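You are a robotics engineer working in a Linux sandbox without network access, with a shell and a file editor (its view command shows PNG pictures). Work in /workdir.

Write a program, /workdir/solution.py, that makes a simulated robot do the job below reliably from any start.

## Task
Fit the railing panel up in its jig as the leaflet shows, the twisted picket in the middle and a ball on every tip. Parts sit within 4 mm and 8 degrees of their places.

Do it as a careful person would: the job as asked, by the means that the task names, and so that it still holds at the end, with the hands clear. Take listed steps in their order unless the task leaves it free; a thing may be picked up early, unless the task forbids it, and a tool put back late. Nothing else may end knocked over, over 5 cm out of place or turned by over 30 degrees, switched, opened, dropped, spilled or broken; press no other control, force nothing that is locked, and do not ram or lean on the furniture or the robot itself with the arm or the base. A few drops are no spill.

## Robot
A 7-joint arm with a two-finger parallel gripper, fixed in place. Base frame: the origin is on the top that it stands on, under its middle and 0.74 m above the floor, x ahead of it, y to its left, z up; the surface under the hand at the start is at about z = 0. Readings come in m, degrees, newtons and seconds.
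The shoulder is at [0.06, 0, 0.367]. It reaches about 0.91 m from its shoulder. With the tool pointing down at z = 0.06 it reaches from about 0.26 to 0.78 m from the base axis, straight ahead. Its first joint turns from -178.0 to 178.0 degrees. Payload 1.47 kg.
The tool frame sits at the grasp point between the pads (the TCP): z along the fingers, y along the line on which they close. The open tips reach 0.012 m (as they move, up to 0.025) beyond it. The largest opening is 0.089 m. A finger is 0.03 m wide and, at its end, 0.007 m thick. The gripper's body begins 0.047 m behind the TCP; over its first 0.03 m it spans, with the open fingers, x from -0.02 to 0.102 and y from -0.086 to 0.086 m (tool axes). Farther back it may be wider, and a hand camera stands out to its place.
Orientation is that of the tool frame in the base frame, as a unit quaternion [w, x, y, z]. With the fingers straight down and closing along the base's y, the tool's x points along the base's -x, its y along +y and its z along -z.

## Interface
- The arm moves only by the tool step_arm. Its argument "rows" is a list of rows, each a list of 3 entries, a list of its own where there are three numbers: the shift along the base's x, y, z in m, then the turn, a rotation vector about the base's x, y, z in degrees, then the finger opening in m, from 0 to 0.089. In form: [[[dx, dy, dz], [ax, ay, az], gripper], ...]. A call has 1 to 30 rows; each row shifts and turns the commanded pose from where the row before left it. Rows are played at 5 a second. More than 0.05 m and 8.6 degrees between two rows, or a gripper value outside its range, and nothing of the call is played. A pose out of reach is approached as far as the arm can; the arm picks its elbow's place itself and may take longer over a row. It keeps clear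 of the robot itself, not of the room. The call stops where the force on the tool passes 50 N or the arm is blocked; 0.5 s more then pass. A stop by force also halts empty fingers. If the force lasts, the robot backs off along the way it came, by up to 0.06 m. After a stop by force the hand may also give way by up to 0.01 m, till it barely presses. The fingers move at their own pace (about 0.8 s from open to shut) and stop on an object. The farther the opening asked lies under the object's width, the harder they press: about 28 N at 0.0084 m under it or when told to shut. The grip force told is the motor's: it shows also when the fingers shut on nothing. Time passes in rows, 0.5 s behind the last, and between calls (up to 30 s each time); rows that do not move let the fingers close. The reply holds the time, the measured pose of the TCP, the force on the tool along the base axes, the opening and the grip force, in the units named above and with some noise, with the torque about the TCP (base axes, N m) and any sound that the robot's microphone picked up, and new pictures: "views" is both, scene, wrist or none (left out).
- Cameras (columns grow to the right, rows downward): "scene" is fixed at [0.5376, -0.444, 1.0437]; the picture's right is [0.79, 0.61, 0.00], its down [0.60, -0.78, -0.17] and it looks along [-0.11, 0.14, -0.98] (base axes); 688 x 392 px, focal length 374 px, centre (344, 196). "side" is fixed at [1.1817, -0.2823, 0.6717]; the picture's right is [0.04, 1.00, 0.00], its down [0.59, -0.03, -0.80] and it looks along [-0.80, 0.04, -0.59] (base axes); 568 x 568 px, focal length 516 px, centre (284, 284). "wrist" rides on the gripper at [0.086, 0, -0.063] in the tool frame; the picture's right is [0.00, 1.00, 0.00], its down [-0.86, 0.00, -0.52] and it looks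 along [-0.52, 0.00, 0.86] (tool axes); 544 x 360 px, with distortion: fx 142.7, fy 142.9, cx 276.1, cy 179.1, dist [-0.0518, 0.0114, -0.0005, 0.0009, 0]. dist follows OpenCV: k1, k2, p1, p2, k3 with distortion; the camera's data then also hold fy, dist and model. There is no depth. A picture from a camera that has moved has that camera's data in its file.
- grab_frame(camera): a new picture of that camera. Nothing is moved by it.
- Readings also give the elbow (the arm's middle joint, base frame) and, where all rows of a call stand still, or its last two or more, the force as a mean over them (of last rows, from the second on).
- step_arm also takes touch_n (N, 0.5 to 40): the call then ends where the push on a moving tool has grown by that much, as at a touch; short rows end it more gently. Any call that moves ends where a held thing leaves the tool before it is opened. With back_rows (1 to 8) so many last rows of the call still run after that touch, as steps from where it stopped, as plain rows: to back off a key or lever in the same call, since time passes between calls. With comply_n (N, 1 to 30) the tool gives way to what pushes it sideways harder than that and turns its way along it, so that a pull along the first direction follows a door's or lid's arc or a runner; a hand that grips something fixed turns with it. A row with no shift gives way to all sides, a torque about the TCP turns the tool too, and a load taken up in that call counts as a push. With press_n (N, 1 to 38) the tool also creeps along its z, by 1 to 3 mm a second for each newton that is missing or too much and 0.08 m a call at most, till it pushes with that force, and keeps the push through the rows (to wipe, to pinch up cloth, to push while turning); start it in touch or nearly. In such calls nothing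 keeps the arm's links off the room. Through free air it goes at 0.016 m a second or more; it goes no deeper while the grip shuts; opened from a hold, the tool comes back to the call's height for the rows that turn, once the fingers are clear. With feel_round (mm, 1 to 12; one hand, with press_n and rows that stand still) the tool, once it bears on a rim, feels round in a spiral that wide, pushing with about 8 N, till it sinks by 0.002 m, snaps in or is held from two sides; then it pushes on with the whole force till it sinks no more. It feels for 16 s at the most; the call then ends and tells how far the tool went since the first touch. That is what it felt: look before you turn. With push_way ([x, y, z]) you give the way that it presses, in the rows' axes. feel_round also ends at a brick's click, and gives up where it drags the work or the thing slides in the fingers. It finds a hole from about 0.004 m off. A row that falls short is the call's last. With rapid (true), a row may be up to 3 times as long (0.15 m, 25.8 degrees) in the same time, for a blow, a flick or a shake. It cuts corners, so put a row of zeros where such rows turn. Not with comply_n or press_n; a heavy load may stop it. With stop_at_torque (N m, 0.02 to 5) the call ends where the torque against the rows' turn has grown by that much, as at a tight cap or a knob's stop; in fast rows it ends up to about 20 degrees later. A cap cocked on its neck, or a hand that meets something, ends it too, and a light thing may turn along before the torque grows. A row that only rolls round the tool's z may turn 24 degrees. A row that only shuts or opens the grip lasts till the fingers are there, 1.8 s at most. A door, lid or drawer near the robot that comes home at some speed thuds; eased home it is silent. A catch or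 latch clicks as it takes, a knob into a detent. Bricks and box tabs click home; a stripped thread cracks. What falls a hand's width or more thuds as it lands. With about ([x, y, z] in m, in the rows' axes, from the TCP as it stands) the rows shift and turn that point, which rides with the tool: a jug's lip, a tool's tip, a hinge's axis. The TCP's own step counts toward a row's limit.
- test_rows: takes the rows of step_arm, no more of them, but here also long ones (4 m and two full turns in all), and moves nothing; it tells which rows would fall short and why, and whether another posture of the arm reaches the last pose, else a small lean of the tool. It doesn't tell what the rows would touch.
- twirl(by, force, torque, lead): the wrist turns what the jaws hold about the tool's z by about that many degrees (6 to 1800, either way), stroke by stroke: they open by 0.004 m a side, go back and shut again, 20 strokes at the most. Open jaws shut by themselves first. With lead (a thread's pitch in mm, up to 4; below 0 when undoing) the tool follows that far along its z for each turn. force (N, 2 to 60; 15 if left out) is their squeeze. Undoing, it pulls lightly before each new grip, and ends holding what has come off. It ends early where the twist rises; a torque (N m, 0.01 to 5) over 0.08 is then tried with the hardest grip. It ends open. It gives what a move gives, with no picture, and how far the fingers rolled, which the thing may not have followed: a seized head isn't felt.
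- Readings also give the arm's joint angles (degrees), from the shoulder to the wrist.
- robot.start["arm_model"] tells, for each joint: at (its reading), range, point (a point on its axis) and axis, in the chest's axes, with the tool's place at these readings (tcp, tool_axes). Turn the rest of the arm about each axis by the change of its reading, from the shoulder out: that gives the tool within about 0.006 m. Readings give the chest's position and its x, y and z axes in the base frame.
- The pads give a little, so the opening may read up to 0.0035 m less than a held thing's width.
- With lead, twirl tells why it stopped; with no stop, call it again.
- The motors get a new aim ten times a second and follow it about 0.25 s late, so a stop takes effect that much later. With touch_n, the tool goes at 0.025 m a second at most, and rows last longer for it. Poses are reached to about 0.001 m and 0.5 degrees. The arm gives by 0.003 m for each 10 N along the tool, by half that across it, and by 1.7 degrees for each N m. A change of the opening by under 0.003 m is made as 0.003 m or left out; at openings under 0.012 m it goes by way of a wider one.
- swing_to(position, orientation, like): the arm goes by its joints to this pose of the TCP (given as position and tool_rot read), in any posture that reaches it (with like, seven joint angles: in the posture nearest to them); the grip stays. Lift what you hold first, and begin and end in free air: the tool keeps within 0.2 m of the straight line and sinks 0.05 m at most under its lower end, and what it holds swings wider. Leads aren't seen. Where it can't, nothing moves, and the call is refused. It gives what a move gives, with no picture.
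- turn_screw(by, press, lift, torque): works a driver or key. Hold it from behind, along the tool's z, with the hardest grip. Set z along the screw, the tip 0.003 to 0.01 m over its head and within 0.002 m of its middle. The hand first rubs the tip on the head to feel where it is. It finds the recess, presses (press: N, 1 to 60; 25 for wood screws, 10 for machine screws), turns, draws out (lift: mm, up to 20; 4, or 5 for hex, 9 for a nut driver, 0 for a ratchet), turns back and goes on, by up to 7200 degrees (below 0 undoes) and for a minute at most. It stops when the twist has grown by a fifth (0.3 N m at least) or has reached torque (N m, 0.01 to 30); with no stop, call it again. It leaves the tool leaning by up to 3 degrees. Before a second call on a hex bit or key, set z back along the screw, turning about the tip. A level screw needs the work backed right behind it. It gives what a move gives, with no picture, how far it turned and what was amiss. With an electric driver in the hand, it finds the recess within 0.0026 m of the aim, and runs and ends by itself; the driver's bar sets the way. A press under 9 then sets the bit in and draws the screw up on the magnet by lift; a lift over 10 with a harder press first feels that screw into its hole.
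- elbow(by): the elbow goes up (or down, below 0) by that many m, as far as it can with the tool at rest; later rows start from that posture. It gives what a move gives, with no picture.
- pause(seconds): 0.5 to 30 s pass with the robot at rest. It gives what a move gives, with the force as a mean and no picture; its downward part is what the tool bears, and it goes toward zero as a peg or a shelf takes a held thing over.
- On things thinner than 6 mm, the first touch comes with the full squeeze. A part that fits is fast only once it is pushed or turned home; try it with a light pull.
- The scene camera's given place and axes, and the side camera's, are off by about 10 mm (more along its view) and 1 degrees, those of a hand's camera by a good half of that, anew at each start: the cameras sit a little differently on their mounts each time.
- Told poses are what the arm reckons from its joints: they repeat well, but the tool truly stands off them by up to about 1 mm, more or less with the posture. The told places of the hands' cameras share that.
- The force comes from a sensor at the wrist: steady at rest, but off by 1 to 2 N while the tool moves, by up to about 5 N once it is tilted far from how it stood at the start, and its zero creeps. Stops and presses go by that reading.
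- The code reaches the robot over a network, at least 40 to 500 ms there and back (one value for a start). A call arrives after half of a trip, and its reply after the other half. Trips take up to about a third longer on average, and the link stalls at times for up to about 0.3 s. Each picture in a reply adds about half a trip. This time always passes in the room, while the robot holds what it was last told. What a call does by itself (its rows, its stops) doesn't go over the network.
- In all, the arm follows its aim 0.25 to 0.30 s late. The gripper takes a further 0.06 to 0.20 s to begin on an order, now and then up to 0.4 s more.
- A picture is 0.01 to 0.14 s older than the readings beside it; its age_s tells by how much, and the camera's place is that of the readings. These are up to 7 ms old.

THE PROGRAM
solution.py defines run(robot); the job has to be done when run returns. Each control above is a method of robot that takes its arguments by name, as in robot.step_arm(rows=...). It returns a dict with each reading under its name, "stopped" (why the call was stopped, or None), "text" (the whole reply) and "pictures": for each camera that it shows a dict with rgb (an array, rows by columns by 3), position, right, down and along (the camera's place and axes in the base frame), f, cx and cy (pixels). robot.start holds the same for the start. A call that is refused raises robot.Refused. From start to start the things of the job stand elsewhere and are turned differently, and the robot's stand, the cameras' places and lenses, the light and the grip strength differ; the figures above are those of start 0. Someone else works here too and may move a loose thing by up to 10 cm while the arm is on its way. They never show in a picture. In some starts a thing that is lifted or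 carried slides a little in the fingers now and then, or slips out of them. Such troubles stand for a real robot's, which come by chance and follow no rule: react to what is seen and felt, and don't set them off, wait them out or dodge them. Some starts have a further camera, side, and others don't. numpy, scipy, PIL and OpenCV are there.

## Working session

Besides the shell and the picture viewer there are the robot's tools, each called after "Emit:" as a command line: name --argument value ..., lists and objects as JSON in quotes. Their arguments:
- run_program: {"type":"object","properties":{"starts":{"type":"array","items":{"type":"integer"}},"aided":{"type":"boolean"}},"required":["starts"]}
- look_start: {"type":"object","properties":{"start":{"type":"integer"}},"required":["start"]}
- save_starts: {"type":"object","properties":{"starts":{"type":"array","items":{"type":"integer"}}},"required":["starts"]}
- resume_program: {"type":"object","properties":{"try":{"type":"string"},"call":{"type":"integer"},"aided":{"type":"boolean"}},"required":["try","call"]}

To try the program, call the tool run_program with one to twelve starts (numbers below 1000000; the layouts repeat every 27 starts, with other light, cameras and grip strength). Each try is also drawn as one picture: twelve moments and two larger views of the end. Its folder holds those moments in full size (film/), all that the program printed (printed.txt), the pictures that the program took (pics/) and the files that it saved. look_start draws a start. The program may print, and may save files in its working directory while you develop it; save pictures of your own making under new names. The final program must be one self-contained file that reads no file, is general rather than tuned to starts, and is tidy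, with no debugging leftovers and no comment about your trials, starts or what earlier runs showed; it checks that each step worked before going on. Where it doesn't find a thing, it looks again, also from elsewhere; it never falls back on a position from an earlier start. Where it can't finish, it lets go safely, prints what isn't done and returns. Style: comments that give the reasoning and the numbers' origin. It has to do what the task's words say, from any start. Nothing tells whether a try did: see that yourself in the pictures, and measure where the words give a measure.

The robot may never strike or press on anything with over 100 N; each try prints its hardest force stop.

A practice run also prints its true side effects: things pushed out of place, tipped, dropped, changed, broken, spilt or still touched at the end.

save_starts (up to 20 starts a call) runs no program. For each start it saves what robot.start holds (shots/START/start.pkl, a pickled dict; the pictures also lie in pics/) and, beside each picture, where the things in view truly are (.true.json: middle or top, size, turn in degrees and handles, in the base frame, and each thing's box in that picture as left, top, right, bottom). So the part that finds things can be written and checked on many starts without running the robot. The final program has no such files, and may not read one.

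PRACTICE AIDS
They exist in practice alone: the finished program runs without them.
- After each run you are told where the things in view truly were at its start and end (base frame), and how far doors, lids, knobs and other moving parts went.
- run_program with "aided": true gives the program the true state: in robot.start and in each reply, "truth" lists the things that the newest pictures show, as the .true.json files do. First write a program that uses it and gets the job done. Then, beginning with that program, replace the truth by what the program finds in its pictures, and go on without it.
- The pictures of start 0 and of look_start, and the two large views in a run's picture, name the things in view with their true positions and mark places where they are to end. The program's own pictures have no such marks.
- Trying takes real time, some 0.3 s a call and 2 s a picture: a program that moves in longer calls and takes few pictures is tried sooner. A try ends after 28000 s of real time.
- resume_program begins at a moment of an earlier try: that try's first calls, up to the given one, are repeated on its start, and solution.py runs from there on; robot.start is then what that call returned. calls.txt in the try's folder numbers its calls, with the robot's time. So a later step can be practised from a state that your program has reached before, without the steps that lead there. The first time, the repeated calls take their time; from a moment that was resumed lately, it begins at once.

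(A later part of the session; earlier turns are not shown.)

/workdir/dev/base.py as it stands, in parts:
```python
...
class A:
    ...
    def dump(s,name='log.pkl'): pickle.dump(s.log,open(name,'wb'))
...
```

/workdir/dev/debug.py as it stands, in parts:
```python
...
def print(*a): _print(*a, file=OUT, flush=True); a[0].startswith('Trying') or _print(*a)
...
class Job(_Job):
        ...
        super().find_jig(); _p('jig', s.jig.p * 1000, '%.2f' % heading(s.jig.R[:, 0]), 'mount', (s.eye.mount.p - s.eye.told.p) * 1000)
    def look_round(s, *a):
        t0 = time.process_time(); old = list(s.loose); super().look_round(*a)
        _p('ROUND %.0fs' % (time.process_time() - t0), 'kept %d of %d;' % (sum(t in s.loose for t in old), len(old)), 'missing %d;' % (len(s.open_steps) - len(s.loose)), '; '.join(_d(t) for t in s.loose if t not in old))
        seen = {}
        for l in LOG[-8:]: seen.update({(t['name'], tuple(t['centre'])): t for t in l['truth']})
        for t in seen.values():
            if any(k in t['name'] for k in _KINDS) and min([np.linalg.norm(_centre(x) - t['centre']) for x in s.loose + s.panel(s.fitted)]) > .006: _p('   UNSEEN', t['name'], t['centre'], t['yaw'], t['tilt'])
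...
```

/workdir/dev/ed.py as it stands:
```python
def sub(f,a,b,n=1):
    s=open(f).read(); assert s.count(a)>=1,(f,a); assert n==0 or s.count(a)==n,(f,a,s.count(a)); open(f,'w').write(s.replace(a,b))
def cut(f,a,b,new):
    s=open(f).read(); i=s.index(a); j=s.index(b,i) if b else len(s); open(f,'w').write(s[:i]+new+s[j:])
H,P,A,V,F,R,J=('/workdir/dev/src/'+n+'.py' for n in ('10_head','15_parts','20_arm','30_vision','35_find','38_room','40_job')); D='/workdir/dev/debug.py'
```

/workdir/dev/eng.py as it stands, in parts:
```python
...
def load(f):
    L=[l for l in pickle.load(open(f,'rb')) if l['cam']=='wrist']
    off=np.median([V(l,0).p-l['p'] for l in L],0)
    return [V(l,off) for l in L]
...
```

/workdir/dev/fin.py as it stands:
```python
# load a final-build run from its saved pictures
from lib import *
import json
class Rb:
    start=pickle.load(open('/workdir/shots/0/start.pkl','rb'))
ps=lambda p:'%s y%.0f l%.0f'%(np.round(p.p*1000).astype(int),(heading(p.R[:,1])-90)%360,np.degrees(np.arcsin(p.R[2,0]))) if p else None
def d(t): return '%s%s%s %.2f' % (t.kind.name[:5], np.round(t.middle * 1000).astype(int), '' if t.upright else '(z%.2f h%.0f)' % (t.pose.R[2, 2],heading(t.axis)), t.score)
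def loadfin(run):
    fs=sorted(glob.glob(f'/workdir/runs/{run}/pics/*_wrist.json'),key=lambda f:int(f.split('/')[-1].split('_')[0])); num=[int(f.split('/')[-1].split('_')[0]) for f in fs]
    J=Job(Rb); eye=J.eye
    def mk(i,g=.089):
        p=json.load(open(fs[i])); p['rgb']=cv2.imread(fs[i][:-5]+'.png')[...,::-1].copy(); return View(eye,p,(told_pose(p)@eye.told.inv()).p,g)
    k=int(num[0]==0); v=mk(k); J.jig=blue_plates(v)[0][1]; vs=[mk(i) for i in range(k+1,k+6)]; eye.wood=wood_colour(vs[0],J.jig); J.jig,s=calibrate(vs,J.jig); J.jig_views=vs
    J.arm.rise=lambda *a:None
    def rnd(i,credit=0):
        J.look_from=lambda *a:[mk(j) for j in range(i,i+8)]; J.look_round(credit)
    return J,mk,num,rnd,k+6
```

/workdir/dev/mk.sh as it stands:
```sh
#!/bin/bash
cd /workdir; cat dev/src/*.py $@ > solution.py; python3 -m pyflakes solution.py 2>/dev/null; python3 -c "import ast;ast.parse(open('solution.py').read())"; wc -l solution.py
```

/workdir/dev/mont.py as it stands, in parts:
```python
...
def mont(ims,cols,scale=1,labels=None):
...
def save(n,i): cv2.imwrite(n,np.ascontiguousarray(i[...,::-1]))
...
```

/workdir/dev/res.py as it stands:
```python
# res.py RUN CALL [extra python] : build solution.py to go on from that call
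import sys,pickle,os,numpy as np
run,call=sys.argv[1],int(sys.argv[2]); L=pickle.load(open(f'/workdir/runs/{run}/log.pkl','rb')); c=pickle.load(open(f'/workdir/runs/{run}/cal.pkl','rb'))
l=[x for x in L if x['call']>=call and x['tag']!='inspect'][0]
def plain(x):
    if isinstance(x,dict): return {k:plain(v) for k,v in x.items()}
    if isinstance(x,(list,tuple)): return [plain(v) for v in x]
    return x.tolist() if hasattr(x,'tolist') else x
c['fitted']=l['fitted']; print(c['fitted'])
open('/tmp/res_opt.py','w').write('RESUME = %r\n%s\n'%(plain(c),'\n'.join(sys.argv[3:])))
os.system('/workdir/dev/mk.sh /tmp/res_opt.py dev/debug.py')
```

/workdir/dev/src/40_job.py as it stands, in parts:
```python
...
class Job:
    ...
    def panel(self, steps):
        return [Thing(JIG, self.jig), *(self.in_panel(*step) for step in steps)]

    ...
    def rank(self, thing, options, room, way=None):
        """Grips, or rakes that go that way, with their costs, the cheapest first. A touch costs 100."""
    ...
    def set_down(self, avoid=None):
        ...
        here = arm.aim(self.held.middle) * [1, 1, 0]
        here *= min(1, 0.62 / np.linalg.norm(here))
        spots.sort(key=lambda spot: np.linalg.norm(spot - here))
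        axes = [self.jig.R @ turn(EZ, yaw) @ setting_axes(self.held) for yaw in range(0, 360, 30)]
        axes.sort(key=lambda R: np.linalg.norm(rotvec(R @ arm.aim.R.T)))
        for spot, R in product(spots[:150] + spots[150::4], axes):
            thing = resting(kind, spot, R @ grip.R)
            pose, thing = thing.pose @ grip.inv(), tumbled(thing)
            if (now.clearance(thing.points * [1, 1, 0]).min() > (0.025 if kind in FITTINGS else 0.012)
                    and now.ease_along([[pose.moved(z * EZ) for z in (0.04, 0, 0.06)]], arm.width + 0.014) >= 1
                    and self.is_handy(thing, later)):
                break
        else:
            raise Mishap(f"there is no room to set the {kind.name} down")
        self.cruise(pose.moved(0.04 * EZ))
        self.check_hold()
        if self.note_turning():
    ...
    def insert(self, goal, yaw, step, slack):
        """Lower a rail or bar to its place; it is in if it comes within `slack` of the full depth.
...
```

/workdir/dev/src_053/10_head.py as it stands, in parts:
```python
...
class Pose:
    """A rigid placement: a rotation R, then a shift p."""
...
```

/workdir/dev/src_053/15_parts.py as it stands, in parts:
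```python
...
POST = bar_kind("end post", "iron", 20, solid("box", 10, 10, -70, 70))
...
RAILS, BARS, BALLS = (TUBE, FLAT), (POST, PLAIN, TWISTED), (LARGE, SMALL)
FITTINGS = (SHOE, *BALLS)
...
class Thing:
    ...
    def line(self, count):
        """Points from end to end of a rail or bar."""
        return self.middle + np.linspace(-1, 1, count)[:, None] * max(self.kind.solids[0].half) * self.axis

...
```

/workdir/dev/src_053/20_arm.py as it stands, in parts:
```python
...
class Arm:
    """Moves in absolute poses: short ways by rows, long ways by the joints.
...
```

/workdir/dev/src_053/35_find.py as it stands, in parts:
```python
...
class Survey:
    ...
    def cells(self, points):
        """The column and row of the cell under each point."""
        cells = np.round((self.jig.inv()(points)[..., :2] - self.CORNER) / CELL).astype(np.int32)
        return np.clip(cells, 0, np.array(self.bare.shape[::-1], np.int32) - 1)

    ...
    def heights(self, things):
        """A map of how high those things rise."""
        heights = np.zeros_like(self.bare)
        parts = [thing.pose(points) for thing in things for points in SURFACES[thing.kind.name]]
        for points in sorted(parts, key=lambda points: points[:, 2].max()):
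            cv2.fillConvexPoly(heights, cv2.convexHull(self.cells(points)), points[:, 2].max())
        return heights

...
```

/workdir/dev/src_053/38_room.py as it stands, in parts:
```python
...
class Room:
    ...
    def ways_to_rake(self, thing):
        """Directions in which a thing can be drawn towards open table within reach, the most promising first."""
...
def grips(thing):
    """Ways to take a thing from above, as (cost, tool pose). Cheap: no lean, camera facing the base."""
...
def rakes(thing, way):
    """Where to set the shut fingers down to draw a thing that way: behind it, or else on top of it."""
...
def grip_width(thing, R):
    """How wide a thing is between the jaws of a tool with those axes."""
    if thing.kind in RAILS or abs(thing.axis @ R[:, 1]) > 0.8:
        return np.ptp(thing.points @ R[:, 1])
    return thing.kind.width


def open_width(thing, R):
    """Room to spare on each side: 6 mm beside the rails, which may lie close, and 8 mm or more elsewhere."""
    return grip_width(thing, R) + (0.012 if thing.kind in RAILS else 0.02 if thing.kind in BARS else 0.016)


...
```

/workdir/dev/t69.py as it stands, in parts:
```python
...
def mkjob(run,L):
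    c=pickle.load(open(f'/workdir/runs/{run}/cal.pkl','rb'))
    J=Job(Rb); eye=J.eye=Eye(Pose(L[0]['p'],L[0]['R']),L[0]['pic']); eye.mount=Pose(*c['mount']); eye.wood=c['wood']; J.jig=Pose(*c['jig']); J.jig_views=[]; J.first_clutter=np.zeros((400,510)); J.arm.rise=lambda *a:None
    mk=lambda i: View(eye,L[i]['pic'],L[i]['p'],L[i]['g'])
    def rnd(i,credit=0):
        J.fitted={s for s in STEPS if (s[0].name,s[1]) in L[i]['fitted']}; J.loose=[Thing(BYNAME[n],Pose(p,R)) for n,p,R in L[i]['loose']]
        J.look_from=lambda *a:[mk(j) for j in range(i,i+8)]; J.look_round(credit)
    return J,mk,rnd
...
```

```bash
cd /workdir/dev; grep -n "ROUND\|UNSEEN\|FETCH\|Trying\|Stopped\|PERCH\|RAKE\|LAID\|width\|TEXT" ../runs/055_start242/dbg.txt | cut -c1-170 | sed -n 1,48p
```

```text
2:[c20 v7] ROUND 35s kept 0 of 0; missing 0; plain[ 164 -280  96] 0.77; plain[ 170 -174  96] 0.65; twist[ 170 -217  97] 0.56; flat [ 397 -476  4] 0.87; end p[ 119 -242  3
3:[c20 v7] FETCH t=701 end p[ 119 -242  30](z-0.26 h169) 0.78 cost inf None
4:[c20 v7] FETCH t=701 plain[ 164 -280  96] 0.77 cost 8 [ 163 -285  162] y360 l8
8:[c30 v10]    width 12.4
13:[c44 v12] FETCH t=772 end p[ 119 -242  30](z-0.26 h169) 0.78 cost inf None
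14:[c44 v12] FETCH t=772 twist[ 170 -217  97] 0.56 cost 129 [ 170 -215  171] y0 l35
18:[c51 v15]    width 12.4
28:[c91 v17] FETCH t=844 end p[ 119 -242  30](z-0.26 h169) 0.78 cost 94 [ 152 -249   60] y349 l22
32:[c99 v20]    width 20.0
35:[c108 v20] LAID 1s end p[ 130 -424  10](z0.00 h-180) 1.00
36:[c108 v20] FETCH t=878 end p[ 130 -424  10](z0.00 h-180) 1.00 cost 0 [ 210 -424   28] y0 l55
40:[c116 v23]    width 20.0
42:Trying again: the held thing left the tool; the commanded pose is now the measured one
47:[c158 v34] ROUND 2s kept 9 of 9; missing 0; end p[ 164 -164  99] 0.58
48:[c158 v34]    UNSEEN end post [0.216, -0.283, 0.01] -180.0 90
49:[c158 v34] FETCH t=958 end p[ 164 -164  99] 0.58 cost 140 [ 164 -164  165] y0 l28
51:Trying again: the end post is not where it was
56:[c192 v46] ROUND 12s kept 9 of 9; missing 0; end p[ 217 -283  10](z0.00 h90) 0.68
57:[c192 v46] FETCH t=1012 end p[ 217 -283  10](z0.00 h90) 0.68 cost 51 [ 217 -283   34] y90 l0
60:Trying again: the fingers met something beside the end post
65:[c229 v59] ROUND 12s kept 9 of 9; missing 0; end p[ 217 -283  10](z0.00 h90) 0.72
66:[c229 v59] FETCH t=1082 end p[ 217 -283  10](z0.00 h90) 0.72 cost 81 [ 217 -313   34] y90 l0
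67:[c229 v59] FETCH t=1082 plain[ 170 -174  96] 0.76 cost 75 [ 170 -173  162] y0 l35
71:[c239 v62]    width 11.9
76:[c257 v64] FETCH t=1140 end p[ 217 -283  10](z0.00 h90) 0.72 cost 81 [ 217 -313   34] y90 l0
79:Trying again: the fingers met something beside the end post
80:[c286 v74] ROUND 11s kept 8 of 8; missing 0; end p[ 217 -283  10](z0.00 h90) 0.79
81:[c286 v74] FETCH t=1191 end p[ 217 -283  10](z0.00 h90) 0.79 cost 85 [ 216 -253   34] y90 l0
84:Trying again: the fingers met something beside the end post
85:[c314 v84] ROUND 12s kept 8 of 8; missing 0; end p[ 217 -284  10](z0.00 h90) 0.57
86:[c314 v84] FETCH t=1252 end p[ 217 -284  10](z0.00 h90) 0.57 cost 91 [ 217 -284   34] y90 l0
89:Trying again: the fingers met something beside the end post
90:[c344 v94] ROUND 11s kept 8 of 8; missing 0; end p[ 217 -283  10](z0.00 h90) 0.62
91:[c344 v94] FETCH t=1314 end p[ 217 -283  10](z0.00 h90) 0.62 cost 121 [ 217 -313   34] y90 l0
94:Trying again: the fingers met something beside the end post
95:[c370 v104] ROUND 11s kept 8 of 8; missing 0; end p[ 217 -282  10](z0.00 h91) 0.68
96:[c370 v104] FETCH t=1371 end p[ 217 -282  10](z0.00 h91) 0.68 cost 126 [ 216 -252   34] y91 l0
99:Trying again: the fingers met something beside the end post
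100:[c398 v114] ROUND 11s kept 8 of 8; missing 1; 
101:[c398 v114]    UNSEEN end post [0.216, -0.283, 0.01] -180.0 90
102:[c417 v122] ROUND 12s kept 8 of 8; missing 0; end p[ 217 -283  10](z0.00 h90) 0.57
103:[c417 v122] FETCH t=1480 end p[ 217 -283  10](z0.00 h90) 0.57 cost 131 [ 217 -283   34] y90 l0
106:Trying again: the fingers met something beside the end post
107:[c443 v132] ROUND 12s kept 8 of 8; missing 0; end p[ 216 -282  10](z0.00 h91) 0.63
108:[c443 v132] FETCH t=1538 end p[ 216 -282  10](z0.00 h91) 0.63 cost 161 [ 217 -312   34] y91 l0
111:Trying again: the fingers met something beside the end post
112:[c470 v142] ROUND 13s kept 8 of 8; missing 1; 
113:[c470 v142]    UNSEEN end post [0.216, -0.283, 0.01] -180.0 90
```

```bash
cd /workdir/dev; export OMP_NUM_THREADS=1; sed -n 36,64p ../runs/055_start242/dbg.txt | cut -c1-150; sed -n '196,203p' ../runs/055_start242/joints.txt | cut -c1-150; cat > t76.py <<'E'
from t69 import *
L=pickle.load(open('/workdir/runs/055_start242/log.pkl','rb'))[:80]; pickle.dump(L,open('/tmp/l055.pkl','wb'))
J,mk,rnd=mkjob('055_start242',L)
c=pickle.load(open('/workdir/runs/055_start242/cal.pkl','rb'))
class R2: start=dict(Rb.start,**c['start'])
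J.arm=Arm(R2); J.arm.first_pose=Pose(*c['first']); J.arm.rise=lambda *a:None
print([(i,l['tag']) for i,l in enumerate(L) if i>44 and l['tag']!='look_round'])
rnd(67); print('; '.join(d(t) for t in J.loose if t.kind in BARS))
t=[t for t in J.loose if t.kind is POST][0]
room=J.room(without=t)
print([('%.0f'%c_,ps(p)) for c_,p in J.rank(t,grips(t),room)[:4]])
for w in room.ways_to_rake(t): r=J.rank(t,rakes(t,w),room,w)[0]; print('rake',w,r[0],ps(r[1]))
S=J.survey; im=np.dstack([np.clip(np.maximum(J.clutter,S.heights(J.loose+J.panel(J.fitted)))/.05,0,1)*255]*3).astype(np.uint8); 
for p in t.line(20): cv2.circle(im,tuple(map(int,S.cells(p))),1,(255,0,0),-1)
save('/tmp/a.png',mont([im[::-1],L[48]['pic']['rgb'],L[49]['pic']['rgb'],L[74]['pic']['rgb']],2,1.3))
E
python3 t76.py
```

```text
[c108 v20] FETCH t=878 end p[ 130 -424  10](z0.00 h-180) 1.00 cost 0 [ 210 -424   28] y0 l55
[c112 v21]    track 0.92  d [ 0.9 -1.4  0. ] err[ 0.1 -0.6  0.4] tilt 90
[c113 v22]    track 0.93  d [0.4 0.5 0. ] err[ 0.4 -0.1  0.4] tilt 90
[c115 v23]    track 0.80  d [0.3 0.1 0. ] err[0.7 0.  0.4] tilt 90
[c116 v23]    width 20.0
[c128 v23] STOP swing_to the held thing left the tool; the commanded pose is now the measured one
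Trying again: the held thing left the tool; the commanded pose is now the measured one
[c133 v24]    NOT IN PLACE 0.04 end post [ 0.1 -3.3 -0.3]
[c136 v25]    NOT IN PLACE 0.18 end post [-4.7 -1.5  0. ]
[c140 v26]    NOT IN PLACE 0.05 end post [-0.9 -0.2 -0.2]
[c140 v26] INSPECT end post -2 out None [([0.216, -0.283, 0.01], 90)]
[c158 v34] ROUND 2s kept 9 of 9; missing 0; end p[ 164 -164  99] 0.58
[c158 v34]    UNSEEN end post [0.216, -0.283, 0.01] -180.0 90
[c158 v34] FETCH t=958 end p[ 164 -164  99] 0.58 cost 140 [ 164 -164  165] y0 l28
[c161 v35]    track 0.14  d [-1.9 -1.4  0. ] err[-54.3 118.   88.8] tilt 90
Trying again: the end post is not where it was
[c166 v36]    NOT IN PLACE 0.08 end post [ 0.7 -3.2 -0.3]
[c169 v37]    NOT IN PLACE 0.18 end post [-4.8 -1.6 -0. ]
[c173 v38]    NOT IN PLACE 0.06 end post [-1.4  0.2  0.1]
[c173 v38] INSPECT end post -2 out None [([0.216, -0.283, 0.01], 90)]
[c192 v46] ROUND 12s kept 9 of 9; missing 0; end p[ 217 -283  10](z0.00 h90) 0.68
[c192 v46] FETCH t=1012 end p[ 217 -283  10](z0.00 h90) 0.68 cost 51 [ 217 -283   34] y90 l0
[c196 v47]    track 0.73  d [0.5 0.2 0. ] err[ 1.2 -0.1  0. ] tilt 90
[c197 v48]    track 0.75  d [-0.2  0.5  0. ] err[0.9 0.4 0. ] tilt 90
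Trying again: the fingers met something beside the end post
[c203 v49]    NOT IN PLACE 0.09 end post [-2.   0.6  0.1]
[c206 v50]    NOT IN PLACE 0.20 end post [-4.6 -1.6  0. ]
[c210 v51]    NOT IN PLACE 0.07 end post [-1.6  0.1  0.1]
[c210 v51] INSPECT end post -2 out None [([0.216, -0.283, 0.01], 90)]
196 step_arm 1030.7 [ 216 -283  154] [-60  -7  -1 158   0  29  29]  g40.0 F [-0.2 -0.1 -0.2]
197 step_arm 1032.2 [ 218 -283   95] [-59   6  -2 159   1  15  28]  g40.0 F [-0.3 -0.3 -0.1]
198 step_arm 1033.7 [ 217 -283   75] [-59  11  -1 158   2  11  28]  g40.0 F [-0.1 -0.3  0.2]
199 step_arm 1036.3 [ 218 -283   44] [-59  19  -1 156   3   5  27]  g40.0 F [1.2 0.5 1.9]
200 step_arm 1037.8 [ 217 -282   94] [-58   6  -3 159   1  15  28]  g40.0 F [-0.1 -0.2 -0.2]
201 step_arm 1039.8 [ 217 -282  270] [-57 -25  -4 151  -2  54  30]  g59.9 F [-0.3 -0.3 -0.4]
202 swing_to 1041.0 [ 301 -264  271] [-47 -17  -1 144   0  53  42] [ 1  0 -1  0  0  0  0] g59.9 F [-0.1 -0.4 -0.1]
203 step_arm 1042.0 [ 300 -265  271] [-47 -18  -1 145   0  53  42]  g59.9 F [-0.2 -0.4 -0.2]
[(47, 'approach'), (48, 'approach'), (49, 'inspect'), (50, 'inspect'), (51, 'inspect'), (60, 'approach'), (61, 'approach'), (62, 'fetch'), (63, 'measure'), (64, 'inspect'), (65, 'approach'), (66, 'approach'), (75, 'approach'), (76, 'approach')]
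end p[ 217 -283   10](z0.00 h90) 0.85
[('51', '[ 217 -283   34] y90 l0'), ('57', '[ 217 -290   38] y90 l-20'), ('62', '[ 217 -283   34] y270 l0'), ('63', '[ 217 -285   36] y270 l8')]
```

View /tmp/a.png

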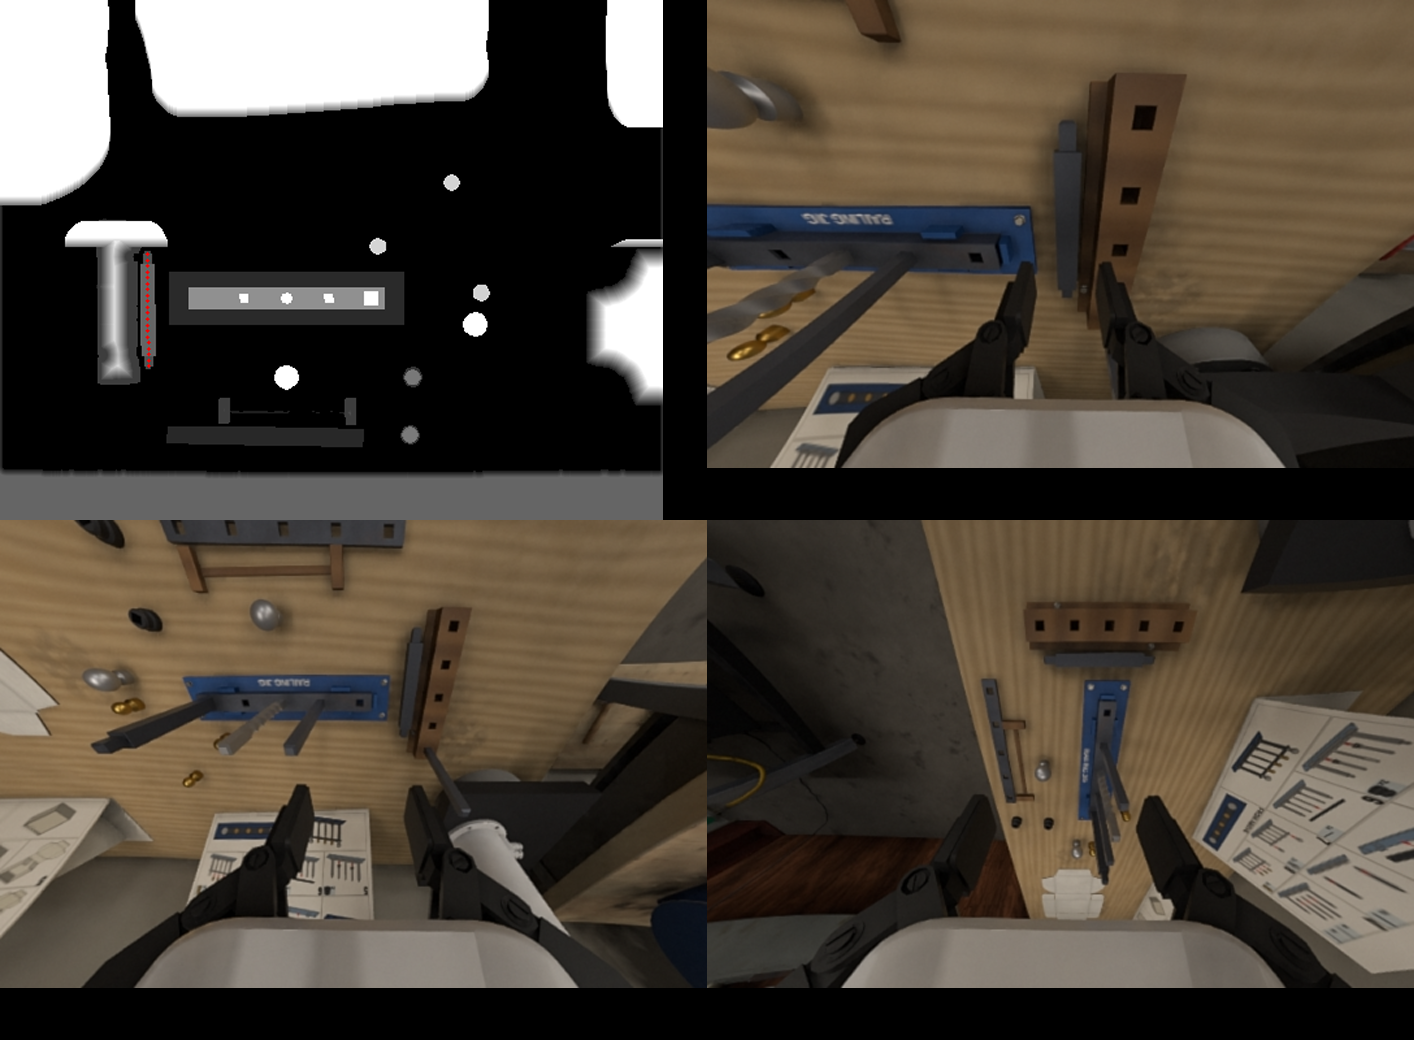

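```bash
cd /workdir/dev; export OMP_NUM_THREADS=1; python3 - <<'E'
import sys; sys.path.insert(0,'/workdir/dev')
from ed import *
sub(R,'''    """Room to spare on each side: 6 mm beside the rails, which may lie close, and 8 mm or more elsewhere."""
    return grip_width(thing, R) + (0.012 if thing.kind in RAILS else 0.02 if thing.kind in BARS else 0.016)
''','''    """Room to spare on each side: 5.5 mm beside what lies at length, often close to something, else 8 mm or more."""
    return grip_width(thing, R) + (0.016 if thing.kind in FITTINGS else 0.02 if thing.on_end else 0.011)
''')
sub(R,"5.5 mm beside","6 mm beside"); sub(R,"else 0.011)","else 0.012)")
E
sed -n 170,176p ../runs/055_start242/calls.txt; tail -2 ../runs/055_start242/calls.txt; sed -n 178,180p ../runs/055_start242/joints.txt | cut -c1-100; grep -n " 9[89][0-9]\.[0-9] s" ../runs/055_start242/calls.txt | head -12
```

```text
170 371.5 s step_arm
171 372.9 s swing_to
172 374.2 s swing_to
173 375.3 s step_arm
174 377.4 s swing_to
175 379.2 s step_arm
176 380.7 s swing_to
1218 2643.3 s step_arm
1219 2644.4 s step_arm
178 step_arm 986.1 [ 580 -154  280] [-17   4  -1 129  18  24 -32]  g88.8 F [-0.3  0.2 -0.3]
179 swing_to 988.3 [ 581 -353  281] [-38  21   1 105  25  37 -56] [0 0 0 0 0 0 0] g88.8 F [ 0.1  0. 
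180 step_arm 990.1 [ 580 -354  280] [-38  21   1 105  25  37 -56]  g88.8 F [-0.2  0.3 -0.1]
497:497 980.1 s step_arm
498:498 982.6 s swing_to
499:499 983.7 s step_arm
500:500 985.1 s swing_to
501:501 986.1 s step_arm
502:502 988.3 s swing_to
503:503 990.1 s step_arm
504:504 992.4 s swing_to
505:505 994.7 s swing_to
506:506 995.8 s step_arm
507:507 997.4 s swing_to
508:508 998.8 s swing_to
```

```bash
cd /workdir/dev; export OMP_NUM_THREADS=1; python3 res.py 055_start242 176
```

```text
2148 solution.py
[('twisted picket', 0), ('tube rail', 0), ('end post', 2), ('plain picket', -1)]
```

Emit:
resume_program --try "055_start242" --call 499 --aided true

```text
start 242: the program ran to its end; ended at 1649 s after 359 calls; force stops 0; side effects: none; picture: runs/056_start242/film.png
truly, at the start (base frame, m): punched tube rail middle [0.409, -0.348, 0.01], turned 5.0 degrees; punched flat rail middle [0.396, -0.476, 0.004], turned -1.0 degrees; end post middle [0.17, -0.374, 0.098], turned 0.0 degrees; end post middle [0.17, -0.324, 0.098], turned 0.0 degrees; plain picket middle [0.17, -0.274, 0.094], turned 0.0 degrees; twisted picket middle [0.17, -0.224, 0.094], turned 0.0 degrees; plain picket middle [0.17, -0.174, 0.094], turned 0.0 degrees; cast picket shoe middle [0.623, -0.386, 0.012], turned -25.0 degrees; cast picket shoe middle [0.617, -0.475, 0.012], turned 16.0 degrees; large ball finial middle [0.658, -0.308, 0.026], turned -15.0 degrees; small ball finial middle [0.571, -0.184, 0.02], turned 32.0 degrees; small ball finial middle [0.729, -0.256, 0.02], turned -15.0 degrees; small ball finial middle [0.685, -0.086, 0.02], turned 23.0 degrees; large ball finial middle [0.72, -0.305, 0.026], turned 1.0 degrees
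truly, at the end (base frame, m): punched tube rail middle [0.43, -0.264, 0.018], turned 0.0 degrees; punched flat rail middle [0.43, -0.264, 0.172], turned 0.0 degrees; end post middle [0.3, -0.264, 0.098], turned -180.0 degrees; end post middle [0.56, -0.264, 0.098], turned 2.0 degrees; plain picket middle [0.365, -0.264, 0.098], turned 2.0 degrees; twisted picket middle [0.43, -0.264, 0.098], turned 2.0 degrees; plain picket middle [0.495, -0.264, 0.098], turned 2.0 degrees; cast picket shoe middle [0.495, -0.264, 0.04], turned -88.0 degrees; cast picket shoe middle [0.365, -0.264, 0.04], turned -90.0 degrees; large ball finial middle [0.3, -0.264, 0.202], turned 179.0 degrees; small ball finial middle [0.366, -0.264, 0.196], turned -87.0 degrees; small ball finial middle [0.495, -0.264, 0.196], turned -88.0 degrees; small ball finial middle [0.431, -0.264, 0.196], turned -88.0 degrees; large ball finial middle [0.56, -0.264, 0.202], turned -89.0 degrees
The panel is fitted up.
```

```bash
cd /workdir/dev; export OMP_NUM_THREADS=1; sed -n 56,64p ../runs/053_start239/joints.txt | cut -c1-90; python3 res.py 053_start239 61
```

```text
56 step_arm 139.2 [ 742 -280  147] [-22  52   0  78   1  28  -3]  g51.6 F [0.2 0.  0.2]
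57 step_arm 140.5 [ 743 -280  146] [-22  52   0  78   1  28  -3]  g51.6 F [-0.2  0.1  0.1]
58 step_arm 142.6 [ 762 -288   91] [-22  63   0  68   2  28  -3]  g51.6 F [-0.2  0.4  0. ]
59 step_arm 144.8 [ 744 -282  138] [-22  53   0  78   2  28  -3]  g51.6 F [-0.2  0.3 -0.2]
60 step_arm 146.6 [ 744 -282  281] [-22  41   0  73   2  44  -3]  g88.8 F [-0.2  0.   0.1]
61 swing_to 148.2 [ 612 -338  300] [-34  23   0  97  11  42 -31] [0 0 0 0 0 0 0] g88.8 F [
62 swing_to 150.4 [ 472 -344  300] [-44   5   0 120  21  42 -58] [0 0 0 0 0 0 0] g88.8 F [
63 step_arm 152.3 [ 470 -345  300] [-44   5   0 120  21  42 -58]  g88.8 F [-0.1  0.1  0.1]
64 swing_to 153.7 [ 640 -225  300] [-23  16   0 109  18  33 -36] [0 0 0 0 0 0 0] g88.8 F [
2148 solution.py
[('tube rail', 0)]
```

Emit:
resume_program --try "053_start239" --call 61 --aided true

```text
start 239: the program crashed; ended at 184 s after 21 calls; force stops 0; side effects: none; picture: runs/057_start239/film.png
truly, at the start (base frame, m): punched tube rail middle [0.466, -0.34, 0.01], turned 2.0 degrees; punched flat rail middle [0.518, -0.423, 0.016], turned 2.0 degrees; end post middle [0.17, -0.374, 0.098], turned 0.0 degrees; end post middle [0.17, -0.324, 0.098], turned 0.0 degrees; plain picket middle [0.17, -0.274, 0.094], turned 0.0 degrees; twisted picket middle [0.17, -0.224, 0.094], turned 0.0 degrees; plain picket middle [0.17, -0.174, 0.094], turned 0.0 degrees; cast picket shoe middle [0.655, -0.365, 0.012], turned -1.0 degrees; cast picket shoe middle [0.771, -0.364, 0.012], turned 12.0 degrees; large ball finial middle [0.671, -0.311, 0.026], turned -15.0 degrees; small ball finial middle [0.636, -0.201, 0.02], turned -28.0 degrees; small ball finial middle [0.723, -0.224, 0.02], turned 25.0 degrees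; small ball finial middle [0.829, -0.211, 0.012], turned 61.0 degrees; large ball finial middle [0.78, -0.294, 0.026], turned -22.0 degrees
truly, at the end (base frame, m): punched tube rail middle [0.43, -0.264, 0.018], turned 0.0 degrees; punched flat rail middle [0.518, -0.423, 0.016], turned 2.0 degrees; end post middle [0.17, -0.374, 0.098], turned 0.0 degrees; end post middle [0.17, -0.324, 0.098], turned 0.0 degrees; plain picket middle [0.17, -0.274, 0.094], turned 0.0 degrees; twisted picket middle [0.17, -0.224, 0.094], turned 0.0 degrees; plain picket middle [0.17, -0.174, 0.094], turned 0.0 degrees; cast picket shoe middle [0.655, -0.365, 0.012], turned -1.0 degrees; cast picket shoe middle [0.771, -0.364, 0.012], turned 12.0 degrees; large ball finial middle [0.671, -0.311, 0.026], turned -15.0 degrees; small ball finial middle [0.636, -0.201, 0.02], turned -28.0 degrees; small ball finial middle [0.723, -0.224, 0.02], turned 25.0 degrees; small ball finial middle [0.829, -0.211, 0.012], turned 61.0 degrees; large ball finial middle [0.848, -0.327, 0.026], turned -13.0 degrees
Traceback (most recent call last):
  File "solution.py", line 2143, in run
    try: _run(robot)
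         ~~~~^^^^^^^
  File "solution.py", line 2003, in run
    job.build()
    ~~~~~~~~~^^
  File "solution.py", line 1983, in build
    if not self.advance():
           ~~~~~~~~~~~~^^
  File "solution.py", line 1915, in advance
    self.look_round(credit=0.08)
    ~~~~~~~~~~~~~~~^^^^^^^^^^^^^
TypeError: Job.look_round() got an unexpected keyword argument 'credit'
```

```bash
cd /workdir/dev; export OMP_NUM_THREADS=1; sed -i 's/def look_round(s, \*a):/def look_round(s, *a, **k):/; s/super().look_round(\*a)/super().look_round(*a, **k)/' debug.py; python3 res.py 053_start239 61
```

```text
2148 solution.py
[('tube rail', 0)]
```

Emit:
resume_program --try "053_start239" --call 61 --aided true

```text
start 239: the program ran to its end; ended at 1335 s after 583 calls; force stops 0; side effects: none; picture: runs/058_start239/film.png
truly, at the start (base frame, m): punched tube rail middle [0.466, -0.34, 0.01], turned 2.0 degrees; punched flat rail middle [0.518, -0.423, 0.016], turned 2.0 degrees; end post middle [0.17, -0.374, 0.098], turned 0.0 degrees; end post middle [0.17, -0.324, 0.098], turned 0.0 degrees; plain picket middle [0.17, -0.274, 0.094], turned 0.0 degrees; twisted picket middle [0.17, -0.224, 0.094], turned 0.0 degrees; plain picket middle [0.17, -0.174, 0.094], turned 0.0 degrees; cast picket shoe middle [0.655, -0.365, 0.012], turned -1.0 degrees; cast picket shoe middle [0.771, -0.364, 0.012], turned 12.0 degrees; large ball finial middle [0.671, -0.311, 0.026], turned -15.0 degrees; small ball finial middle [0.636, -0.201, 0.02], turned -28.0 degrees; small ball finial middle [0.723, -0.224, 0.02], turned 25.0 degrees; small ball finial middle [0.829, -0.211, 0.012], turned 61.0 degrees; large ball finial middle [0.78, -0.294, 0.026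], turned -22.0 degrees
truly, at the end (base frame, m): punched tube rail middle [0.43, -0.264, 0.018], turned 0.0 degrees; punched flat rail middle [0.43, -0.264, 0.172], turned 0.0 degrees; end post middle [0.3, -0.264, 0.098], turned 1.0 degrees; end post middle [0.56, -0.264, 0.098], turned 3.0 degrees; plain picket middle [0.495, -0.264, 0.098], turned 2.0 degrees; twisted picket middle [0.43, -0.264, 0.098], turned 2.0 degrees; plain picket middle [0.365, -0.264, 0.098], turned 2.0 degrees; cast picket shoe middle [0.365, -0.264, 0.04], turned 1.0 degrees; cast picket shoe middle [0.495, -0.264, 0.04], turned -89.0 degrees; large ball finial middle [0.56, -0.264, 0.202], turned -89.0 degrees; small ball finial middle [0.43, -0.264, 0.196], turned -88.0 degrees; small ball finial middle [0.495, -0.264, 0.196], turned -88.0 degrees; small ball finial middle [0.365, -0.265, 0.196], turned 2.0 degrees; large ball finial middle [0.3, -0.265, 0.202], turned -88.0 degrees
The panel is fitted up.
```

```bash
cd /workdir/dev; grep -n "ROUND\|UNSEEN\|FETCH\|Trying\|Stopped\|PERCH\|RAKE\|LAID\|TEXT" ../runs/058_start239/dbg.txt | cut -c1-170 | sed -n 1,34p
```

```text
1:[c20 v7] ROUND 23s kept 0 of 0; missing 1; end p[ 170 -325  98] 0.91; plain[ 170 -274  94] 0.88; end p[ 169 -375  99] 0.85; twist[ 169 -224  94] 0.67; plain[ 170 -174  
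2:[c20 v7]    UNSEEN large ball finial [0.848, -0.327, 0.026] -13.0 0
3:[c38 v15] ROUND 11s kept 12 of 12; missing 0; large[ 850 -326  34] 0.76
4:[c38 v15] FETCH t=242 small[ 820 -205  12](z0.00 h151) 0.93 cost 24 [ 817 -203   29] y151 l22
6:Trying again: the small ball rests otherwise than it seemed
7:[c43 v16] FETCH t=264 shoe[ 773 -363  12] 1.16 cost 28 [ 769 -361   29] y155 l28
14:[c60 v19] LAID 0s shoe[ 570 -364  12] 1.00
15:[c60 v19] FETCH t=294 small[ 837 -215  12](z0.00 h-28) 0.77 cost 29 [ 833 -213   29] y152 l28
22:[c76 v22] LAID 1s small[ 590 -144  12](z0.00 h60) 1.00
23:[c76 v22] FETCH t=326 small[ 590 -144  12](z0.00 h60) 1.00 cost 15 [ 595 -137   27] y60 l55
30:[c95 v25] LAID 0s small[ 610 -104  29] 1.00
31:[c95 v25] FETCH t=362 large[ 850 -326  34] 0.76 cost inf None
32:[c95 v25] RAKE [ 839 -327   79] y150 l50
35:[c126 v35] ROUND 11s kept 12 of 12; missing 0; large[ 824 -314  19](z0.17 h153) 1.03
36:[c126 v35] FETCH t=423 large[ 824 -314  19](z0.17 h153) 1.03 cost 0 [ 824 -315   27] y153 l55
43:[c145 v38] LAID 0s large[ 550 -164  34] 1.00
44:[c145 v38] FETCH t=468 end p[ 170 -325  98] 0.96 cost 73 [ 170 -325  164] y0 l0
53:[c169 v43] FETCH t=516 end p[ 169 -375  99] 0.94 cost 0 [ 170 -375  165] y0 l0
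62:[c194 v48] FETCH t=562 plain[ 170 -174  94] 0.80 cost 45 [ 170 -173  160] y0 l35
71:[c218 v53] FETCH t=608 twist[ 169 -224  94] 0.82 cost 40 [ 170 -224  168] y0 l22
80:[c243 v58] FETCH t=656 plain[ 170 -274  94] 0.98 cost 8 [ 170 -274  160] y0 l8
89:[c267 v63] FETCH t=702 shoe[ 570 -364  12] 1.07 cost 0 [ 570 -364   25] y147 l0
97:[c291 v68] FETCH t=751 shoe[ 657 -364  12] 1.07 cost 4 [ 657 -364   25] y106 l0
105:[c317 v73] FETCH t=807 flat [ 519 -424  17] 0.89 cost 4 [ 519 -424   36] y182 l0
113:[c337 v78] FETCH t=846 large[ 550 -164  34] 1.00 cost 0 [ 550 -164   34] y163 l0
121:[c362 v83] FETCH t=892 large[ 672 -311  35] 1.00 cost 0 [ 672 -311   35] y155 l0
150:[c489 v90] FETCH t=1170 small[ 610 -104  29] 1.05 cost 0 [ 610 -104   29] y170 l0
158:[c514 v95] FETCH t=1216 small[ 636 -200  30] 1.07 cost 0 [ 636 -200   30] y163 l0
166:[c538 v100] FETCH t=1264 small[ 724 -223  30] 1.03 cost 0 [ 724 -223   30] y163 l0
```

```bash
cd /workdir/dev; sed -n 113,150p ../runs/058_start239/dbg.txt | cut -c1-150; sed -n 374,400p ../runs/058_start239/joints.txt | cut -c1-130
```

```text
[c337 v78] FETCH t=846 large[ 550 -164  34] 1.00 cost 0 [ 550 -164   34] y163 l0
[c341 v79]    track 0.94  d [-0.8 -1.9  0. ] err[-0.6 -1.3  0. ] tilt 0
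[c342 v80]    track 0.91  d [0.3 0.1 0. ] err[-0.2 -1.2  0. ] tilt 0
[c347 v81]    track 0.38  d [-1.3  0.8  0.1] err[-1.5 -0.4  0.1] tilt 0
[c348 v81]    width 35.1
[c352 v82]    held 0.91 d [-0.1 -0.  -0.8] [ 0.   0.4 -0. ] err[ 0.6 -0.3  0.1] tilt 0
[c357 v82]    fit_round (0, 0) dz -11.1 [ 300 -266  210] y68 l-1
[c362 v83]    inplace 0.77 large ball [-0.7 -0.5 -0.1]
[c362 v83] FETCH t=892 large[ 672 -311  35] 1.00 cost 0 [ 672 -311   35] y155 l0
[c368 v84]    track 0.91  d [-1.5 -0.8 -0. ] err[-0.9 -0.5  1.2] tilt 0
[c369 v85]    track 0.84  d [0.9 0.4 0. ] err[ 0.  -0.1  1.2] tilt 0
[c371 v86]    track 0.38  d [-0.1  0.2  0.1] err[-0.1  0.1  1.3] tilt 0
[c372 v86]    width 35.1
[c377 v87]    held 0.77 d [ 3.9 -0.1 -4.2] [ 0.2  1.  -0. ] err[-2.6 -1.7  5.4] tilt 0
[c382 v87]    fit_round (0, 0) dz 3.3 [ 558 -262  222] y138 l-1
[c389 v87]    fit_round (1, 0) dz 3.1 [ 560 -263  222] y138 l-1
[c395 v87]    fit_round (-1, 0) dz 3.2 [ 556 -262  222] y138 l-1
[c403 v87]    fit_round (0, 1) dz -4.5 [ 561 -260  214] y82 l-1
[c406 v87]    fit_round (0, 1) dz -5.7 [ 561 -260  213] y79 l-1
[c409 v87]    fit_round (0, 1) dz -5.9 [ 562 -260  213] y79 l-1
[c419 v87]    fit_round (0, -1) dz -3.4 [ 561 -263  215] y84 l-1
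[c422 v87]    fit_round (0, -1) dz -7.0 [ 561 -264  212] y82 l-1
[c423 v87]    fit_round (0, -1) dz -7.0 [ 562 -264  212] y82 l-1
[c427 v88]    held 0.75 d [0.9 0.  0.3] [-0.   0.4  0. ] err[-2.9 -2.4  4. ] tilt 2
[c432 v88]    fit_round (0, 0) dz 2.6 [ 558 -262  222] y138 l-1
[c439 v88]    fit_round (1, 0) dz 1.3 [ 561 -261  220] y92 l-1
[c442 v88]    fit_round (1, 0) dz 2.5 [ 559 -262  222] y136 l-1
[c448 v88]    fit_round (-1, 0) dz 2.8 [ 556 -262  222] y138 l-1
[c458 v88]    fit_round (0, 1) dz -5.5 [ 561 -259  214] y82 l-1
[c461 v88]    fit_round (0, 1) dz -6.5 [ 560 -260  212] y80 l-1
[c462 v88]    fit_round (0, 1) dz -6.4 [ 561 -260  213] y80 l-1
[c471 v88]    fit_round (0, -1) dz -7.5 [ 560 -263  212] y82 l-1
[c472 v88]    fit_round (0, -1) dz -7.4 [ 561 -262  212] y82 l-2
[c473 v88]    fit_round (0, -1) dz -7.2 [ 561 -263  212] y82 l-2
[c477 v89]    held 0.82 d [-1.1  0.1  1.6] [-0.2  0.8  0. ] err[-1.4 -1.5  2.7] tilt 2
[c483 v89]    fit_round (0, 0) dz -9.3 [ 561 -263  211] y84 l-2
[c489 v90]    inplace 0.82 large ball [-0.3 -0.  -0. ]
[c489 v90] FETCH t=1170 small[ 610 -104  29] 1.05 cost 0 [ 610 -104   29] y170 l0
374 step_arm 915.7 [ 671 -311  286] [-27  50  -1  49   1  81  -3]  g35.1 F [-0.2  1.5 -2. ]
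375 swing_to 917.8 [ 626 -294  294] [-26  35  -2  73   1  72  60] [ 1  0 -1  0  1  0  0] g35.1 F [-0.3  1.  -1.1]
376 swing_to 919.9 [ 560 -264  288] [-27  20  -1  97   0  63 122] [ 1  0 -1  0  0  0 -1] g35.1 F [-0.4  1.  -1.1]
377 step_arm 921.0 [ 560 -264  288] [-27  20  -1  97   0  63 122]  g35.1 F [ 0.   0.7 -1.2]
378 step_arm 922.7 [ 563 -262  224] [-27  24  -1 102   2  53 121]  g35.1 F [-0.1  0.9 -1.3]
379 step_arm 923.9 [ 563 -262  223] [-27  24  -1 102   2  53 121]  g35.1 F [-0.1  0.9 -1.1]
380 step_arm 930.0 [ 561 -262  223] [-33  25   6 102  -2  54  70]  g35.1 F [ 0.   0.2 -0.4]
381 step_arm 936.1 [ 558 -262  222] [-39  25  13 102  -7  55  19]  g35.1 F [-0.8  0.   0.5]
382 step_arm 937.6 [ 558 -262  222] [-39  25  13 102  -7  55  19]  g35.1 F [ 0.4  0.4 -0.7]
383 step_arm 938.5 [ 558 -262  229] [-39  25  13 101  -7  56  19]  g35.1 F [-0.8  1.1 -1.6]
384 step_arm 942.4 [ 565 -262  224] [-23  25  -6 102   4  53 120]  g35.1 F [-0.4  0.8 -1.2]
385 step_arm 943.7 [ 565 -263  224] [-23  25  -6 102   4  53 120]  g35.1 F [-0.4  1.  -1.3]
386 step_arm 945.0 [ 565 -263  223] [-23  25  -6 102   4  53 120]  g35.1 F [-0.5  0.8 -1.3]
387 step_arm 951.1 [ 562 -261  221] [-29  25   2 102   0  54  69]  g35.1 F [-2.   0.3 -0.8]
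388 step_arm 957.2 [ 559 -262  222] [-36  25   9 102  -5  55  18]  g35.1 F [-1.8  0.1  1. ]
389 step_arm 958.8 [ 560 -263  222] [-36  25   9 102  -5  54  17]  g35.1 F [-1.2  0.4 -0.1]
390 step_arm 959.7 [ 560 -263  229] [-36  24   9 101  -4  55  17]  g35.1 F [-0.5  1.  -1.7]
391 step_arm 963.6 [ 561 -262  225] [-20  24  -9 103   6  53 118]  g35.1 F [-0.6  0.6 -1.2]
392 step_arm 965.0 [ 561 -263  223] [-20  24  -9 103   6  53 118]  g35.1 F [ 0.2  0.4 -0.9]
393 step_arm 971.1 [ 559 -261  221] [-26  24  -2 103   2  53  67]  g35.1 F [0.7 0.5 0.7]
394 step_arm 977.2 [ 555 -262  222] [-33  24   6 103  -2  54  16]  g35.1 F [0.  1.6 0.8]
395 step_arm 978.8 [ 556 -262  222] [-33  24   6 102  -2  54  16]  g35.1 F [ 0.8  1.3 -0.6]
396 step_arm 979.6 [ 555 -262  228] [-33  24   6 102  -2  55  16]  g35.1 F [-0.2  1.4 -1.5]
397 step_arm 983.5 [ 562 -260  224] [-17  25 -12 102   7  54 117]  g35.1 F [-0.8  1.  -1.4]
398 step_arm 984.9 [ 564 -261  224] [-17  25 -12 102   8  54 117]  g35.1 F [-0.5  1.1 -1.1]
399 step_arm 986.2 [ 564 -261  223] [-17  25 -12 102   8  53 117]  g35.1 F [-0.3  1.1 -1.4]
400 step_arm 992.3 [ 561 -260  219] [-24  25  -5 102   3  54  66]  g35.1 F [-0.9  0.6  0.3]
```

```bash
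cd /workdir/dev; export OMP_NUM_THREADS=1; grep -n "def refine_held" -A22 src/30_vision.py; grep -n "^def refine(" -A62 src/30_vision.py; grep -h "held 0\.\|held 1\." -B8 ../runs/0[3-5]*/dbg.txt | awk '/FETCH/{k=$5 $4} /held/{print}' | wc -l
```

```text
295:def refine_held(view, held, spread):
296-    """The same for a thing in the hand, its pose in the tool's frame. It moves in its own axes, about the TCP."""
297-    pivot = Pose(R=held.pose.R)
298-    x, support = adjust([view], held.kind, lambda x, view: view.eye.mount.inv() @ nudge(held.pose, x, pivot),
299-                        spread, (4, 3, 2, 1.5, 1.5))
300-    return Thing(held.kind, nudge(held.pose, x, pivot), support)
301-
302-
303-def calibrate(views, jig):
304-    """Find the camera's true mount together with the jig, from views with the hand turned many ways.
305-
306-    The told mount is off by some 6 mm and 0.6 degrees, far more than the holes forgive.
307-    """
308-    eye = views[0].eye
309-
310-    def poses(x):
311-        return nudge(eye.mount, x[:6], Pose(eye.mount.p)), nudge(jig, x[6:], Pose(jig.p))
312-
313-    def place(x, view):
314-        mount, plate = poses(x)
315-        return (view.tool @ mount).inv() @ plate
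316-
317-    x, support = adjust(views, JIG, place, [8, 8, 8, 1, 1, 1, 20, 20, 1, 0, 0, 3],
287:def refine(views, thing, spread, reaches=(5, 3, 2, 1.5, 1.5), pivot=None, others=()):
288-    """A thing that stands still, fitted to views. By default it turns about its origin, in base axes."""
289-    pivot = pivot or Pose(thing.pose.p)
290-    x, support = adjust(views, thing.kind, lambda x, view: view.camera.inv() @ nudge(thing.pose, x, pivot),
291-                        spread, reaches, others)
292-    return Thing(thing.kind, nudge(thing.pose, x, pivot), support)
293-
294-
295-def refine_held(view, held, spread):
296-    """The same for a thing in the hand, its pose in the tool's frame. It moves in its own axes, about the TCP."""
297-    pivot = Pose(R=held.pose.R)
298-    x, support = adjust([view], held.kind, lambda x, view: view.eye.mount.inv() @ nudge(held.pose, x, pivot),
299-                        spread, (4, 3, 2, 1.5, 1.5))
300-    return Thing(held.kind, nudge(held.pose, x, pivot), support)
301-
302-
303-def calibrate(views, jig):
304-    """Find the camera's true mount together with the jig, from views with the hand turned many ways.
305-
306-    The told mount is off by some 6 mm and 0.6 degrees, far more than the holes forgive.
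307-    """
308-    eye = views[0].eye
309-
310-    def poses(x):
311-        return nudge(eye.mount, x[:6], Pose(eye.mount.p)), nudge(jig, x[6:], Pose(jig.p))
312-
313-    def place(x, view):
314-        mount, plate = poses(x)
315-        return (view.tool @ mount).inv() @ plate
316-
317-    x, support = adjust(views, JIG, place, [8, 8, 8, 1, 1, 1, 20, 20, 1, 0, 0, 3],
318-                        (20, 14, 10, 6, 4, 3, 2, 1.5, 1.5))
319-    eye.mount, jig = poses(x)
320-    return jig, support
321-
322-
323-def blue_plates(picture):
324-    """Blue patches on the table within reach, the most jig-like first: (misfit, pose)."""
325-    cell = 3 * MM
326-    line = np.arange(-0.9, 0.9, cell)
327-    grid = np.dstack([*np.meshgrid(line, line), np.full((len(line),) * 2, JIG_TOP)])
328-    blue = ((picture.rgb[..., 2] > 1.4 * picture.rgb[..., 0] + 4) * picture.clear).astype(np.float32)
329-    mask = (sample(blue, picture.project(grid)) > 0.5).astype(np.uint8)
330-    found = []
331-    for contour in cv2.findContours(mask, cv2.RETR_EXTERNAL, cv2.CHAIN_APPROX_NONE)[0]:
332-        centre, sides, angle = cv2.minAreaRect(contour)
333-        centre, (width, length) = line[0] + cell * np.array(centre), np.sort(sides) * cell
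334-        if width > 0.04 and length > 0.1 and 0.25 < np.hypot(*centre) < 0.8:
335-            # The plate's x is its long side, taken to point away from the robot.
336-            yaw = heading(centre) + wrap(angle + 90 * (sides[1] > sides[0]) - heading(centre), 180)
337-            found.append((abs(length - 0.36) + 4 * abs(width - 0.08), Pose([*centre, 0], turn(EZ, yaw))))
338-    return sorted(found, key=lambda item: item[0])
339-
340-
341-def wood_colour(view, jig):
342-    """The median of the warm pixels round the jig."""
343-    around = np.dstack([*np.meshgrid(np.linspace(-0.25, 0.25, 50), np.linspace(-0.12, 0.12, 30)),
344-                        np.zeros((30, 50))])
345-    rgb = sample(view.rgb, view.project(jig(around))).reshape(-1, 3)
346-    return np.median(rgb[rgb[:, 2] < 0.8 * rgb[:, 0]], 0)
960
```

```bash
cd /workdir/dev; export OMP_NUM_THREADS=1; cat > t77.py <<'E'
import glob,re,numpy as np,collections
rows=collections.defaultdict(list)
for f in sorted(glob.glob('/workdir/runs/0[3-5]*/dbg.txt')):
    k=None; n=0
    for l in open(f):
        m=re.search(r'FETCH t=\d+ (\w+)',l)
        if m: k=m.group(1); n=0
        m=re.search(r'\[c\d+ v(\d+)\]\s+held (\S+) d \[(.*?)\] \[(.*?)\] err\[(.*?)\]',l)
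        if m and k in('large','small','shoe'):
            if n==0: rows[k].append((f.split('/')[3],int(m.group(1)),float(m.group(2)),np.array(m.group(3).split(),float),np.array(m.group(5).split(),float)))
            n+=1
for k,r in rows.items():
    e=np.array([x[4] for x in r]); print(k,len(r),'err xy pct',np.percentile(np.hypot(e[:,0],e[:,1]),[50,90,99]).round(1),'z',np.percentile(abs(e[:,2]),[50,90,99]).round(1))
    for x in r:
        if np.linalg.norm(x[3])>3 or np.hypot(*x[4][:2])>2.2: print('   ',x)
E
python3 t77.py; ls ../runs/*/log.pkl | wc -l
```

```text
shoe 121 err xy pct [0.6 1.4 2.1] z [0.9 1.8 2.8]
    ('030_start0', 570, 0.0, array([0., 0., 0.]), array([2.9, 2. , 1.7]))
    ('038_start73', 50, 0.95, array([0.9, 0.1, 3.5]), array([-0.1, -0. ,  1.7]))
large 110 err xy pct [0.6 1.1 1.4] z [1.4 2.3 3.9]
    ('039_start83', 79, 0.55, array([ 2.6, -0. , -2.8]), array([-0.7,  0.1,  3.9]))
    ('042_start151', 106, 0.91, array([ 1.5, -0. ,  2.8]), array([-0.4,  0.4,  1. ]))
    ('058_start239', 87, 0.77, array([ 3.9, -0.1, -4.2]), array([-2.6, -1.7,  5.4]))
small 158 err xy pct [0.6 1.2 1.5] z [1.5 2.4 3. ]
103
```

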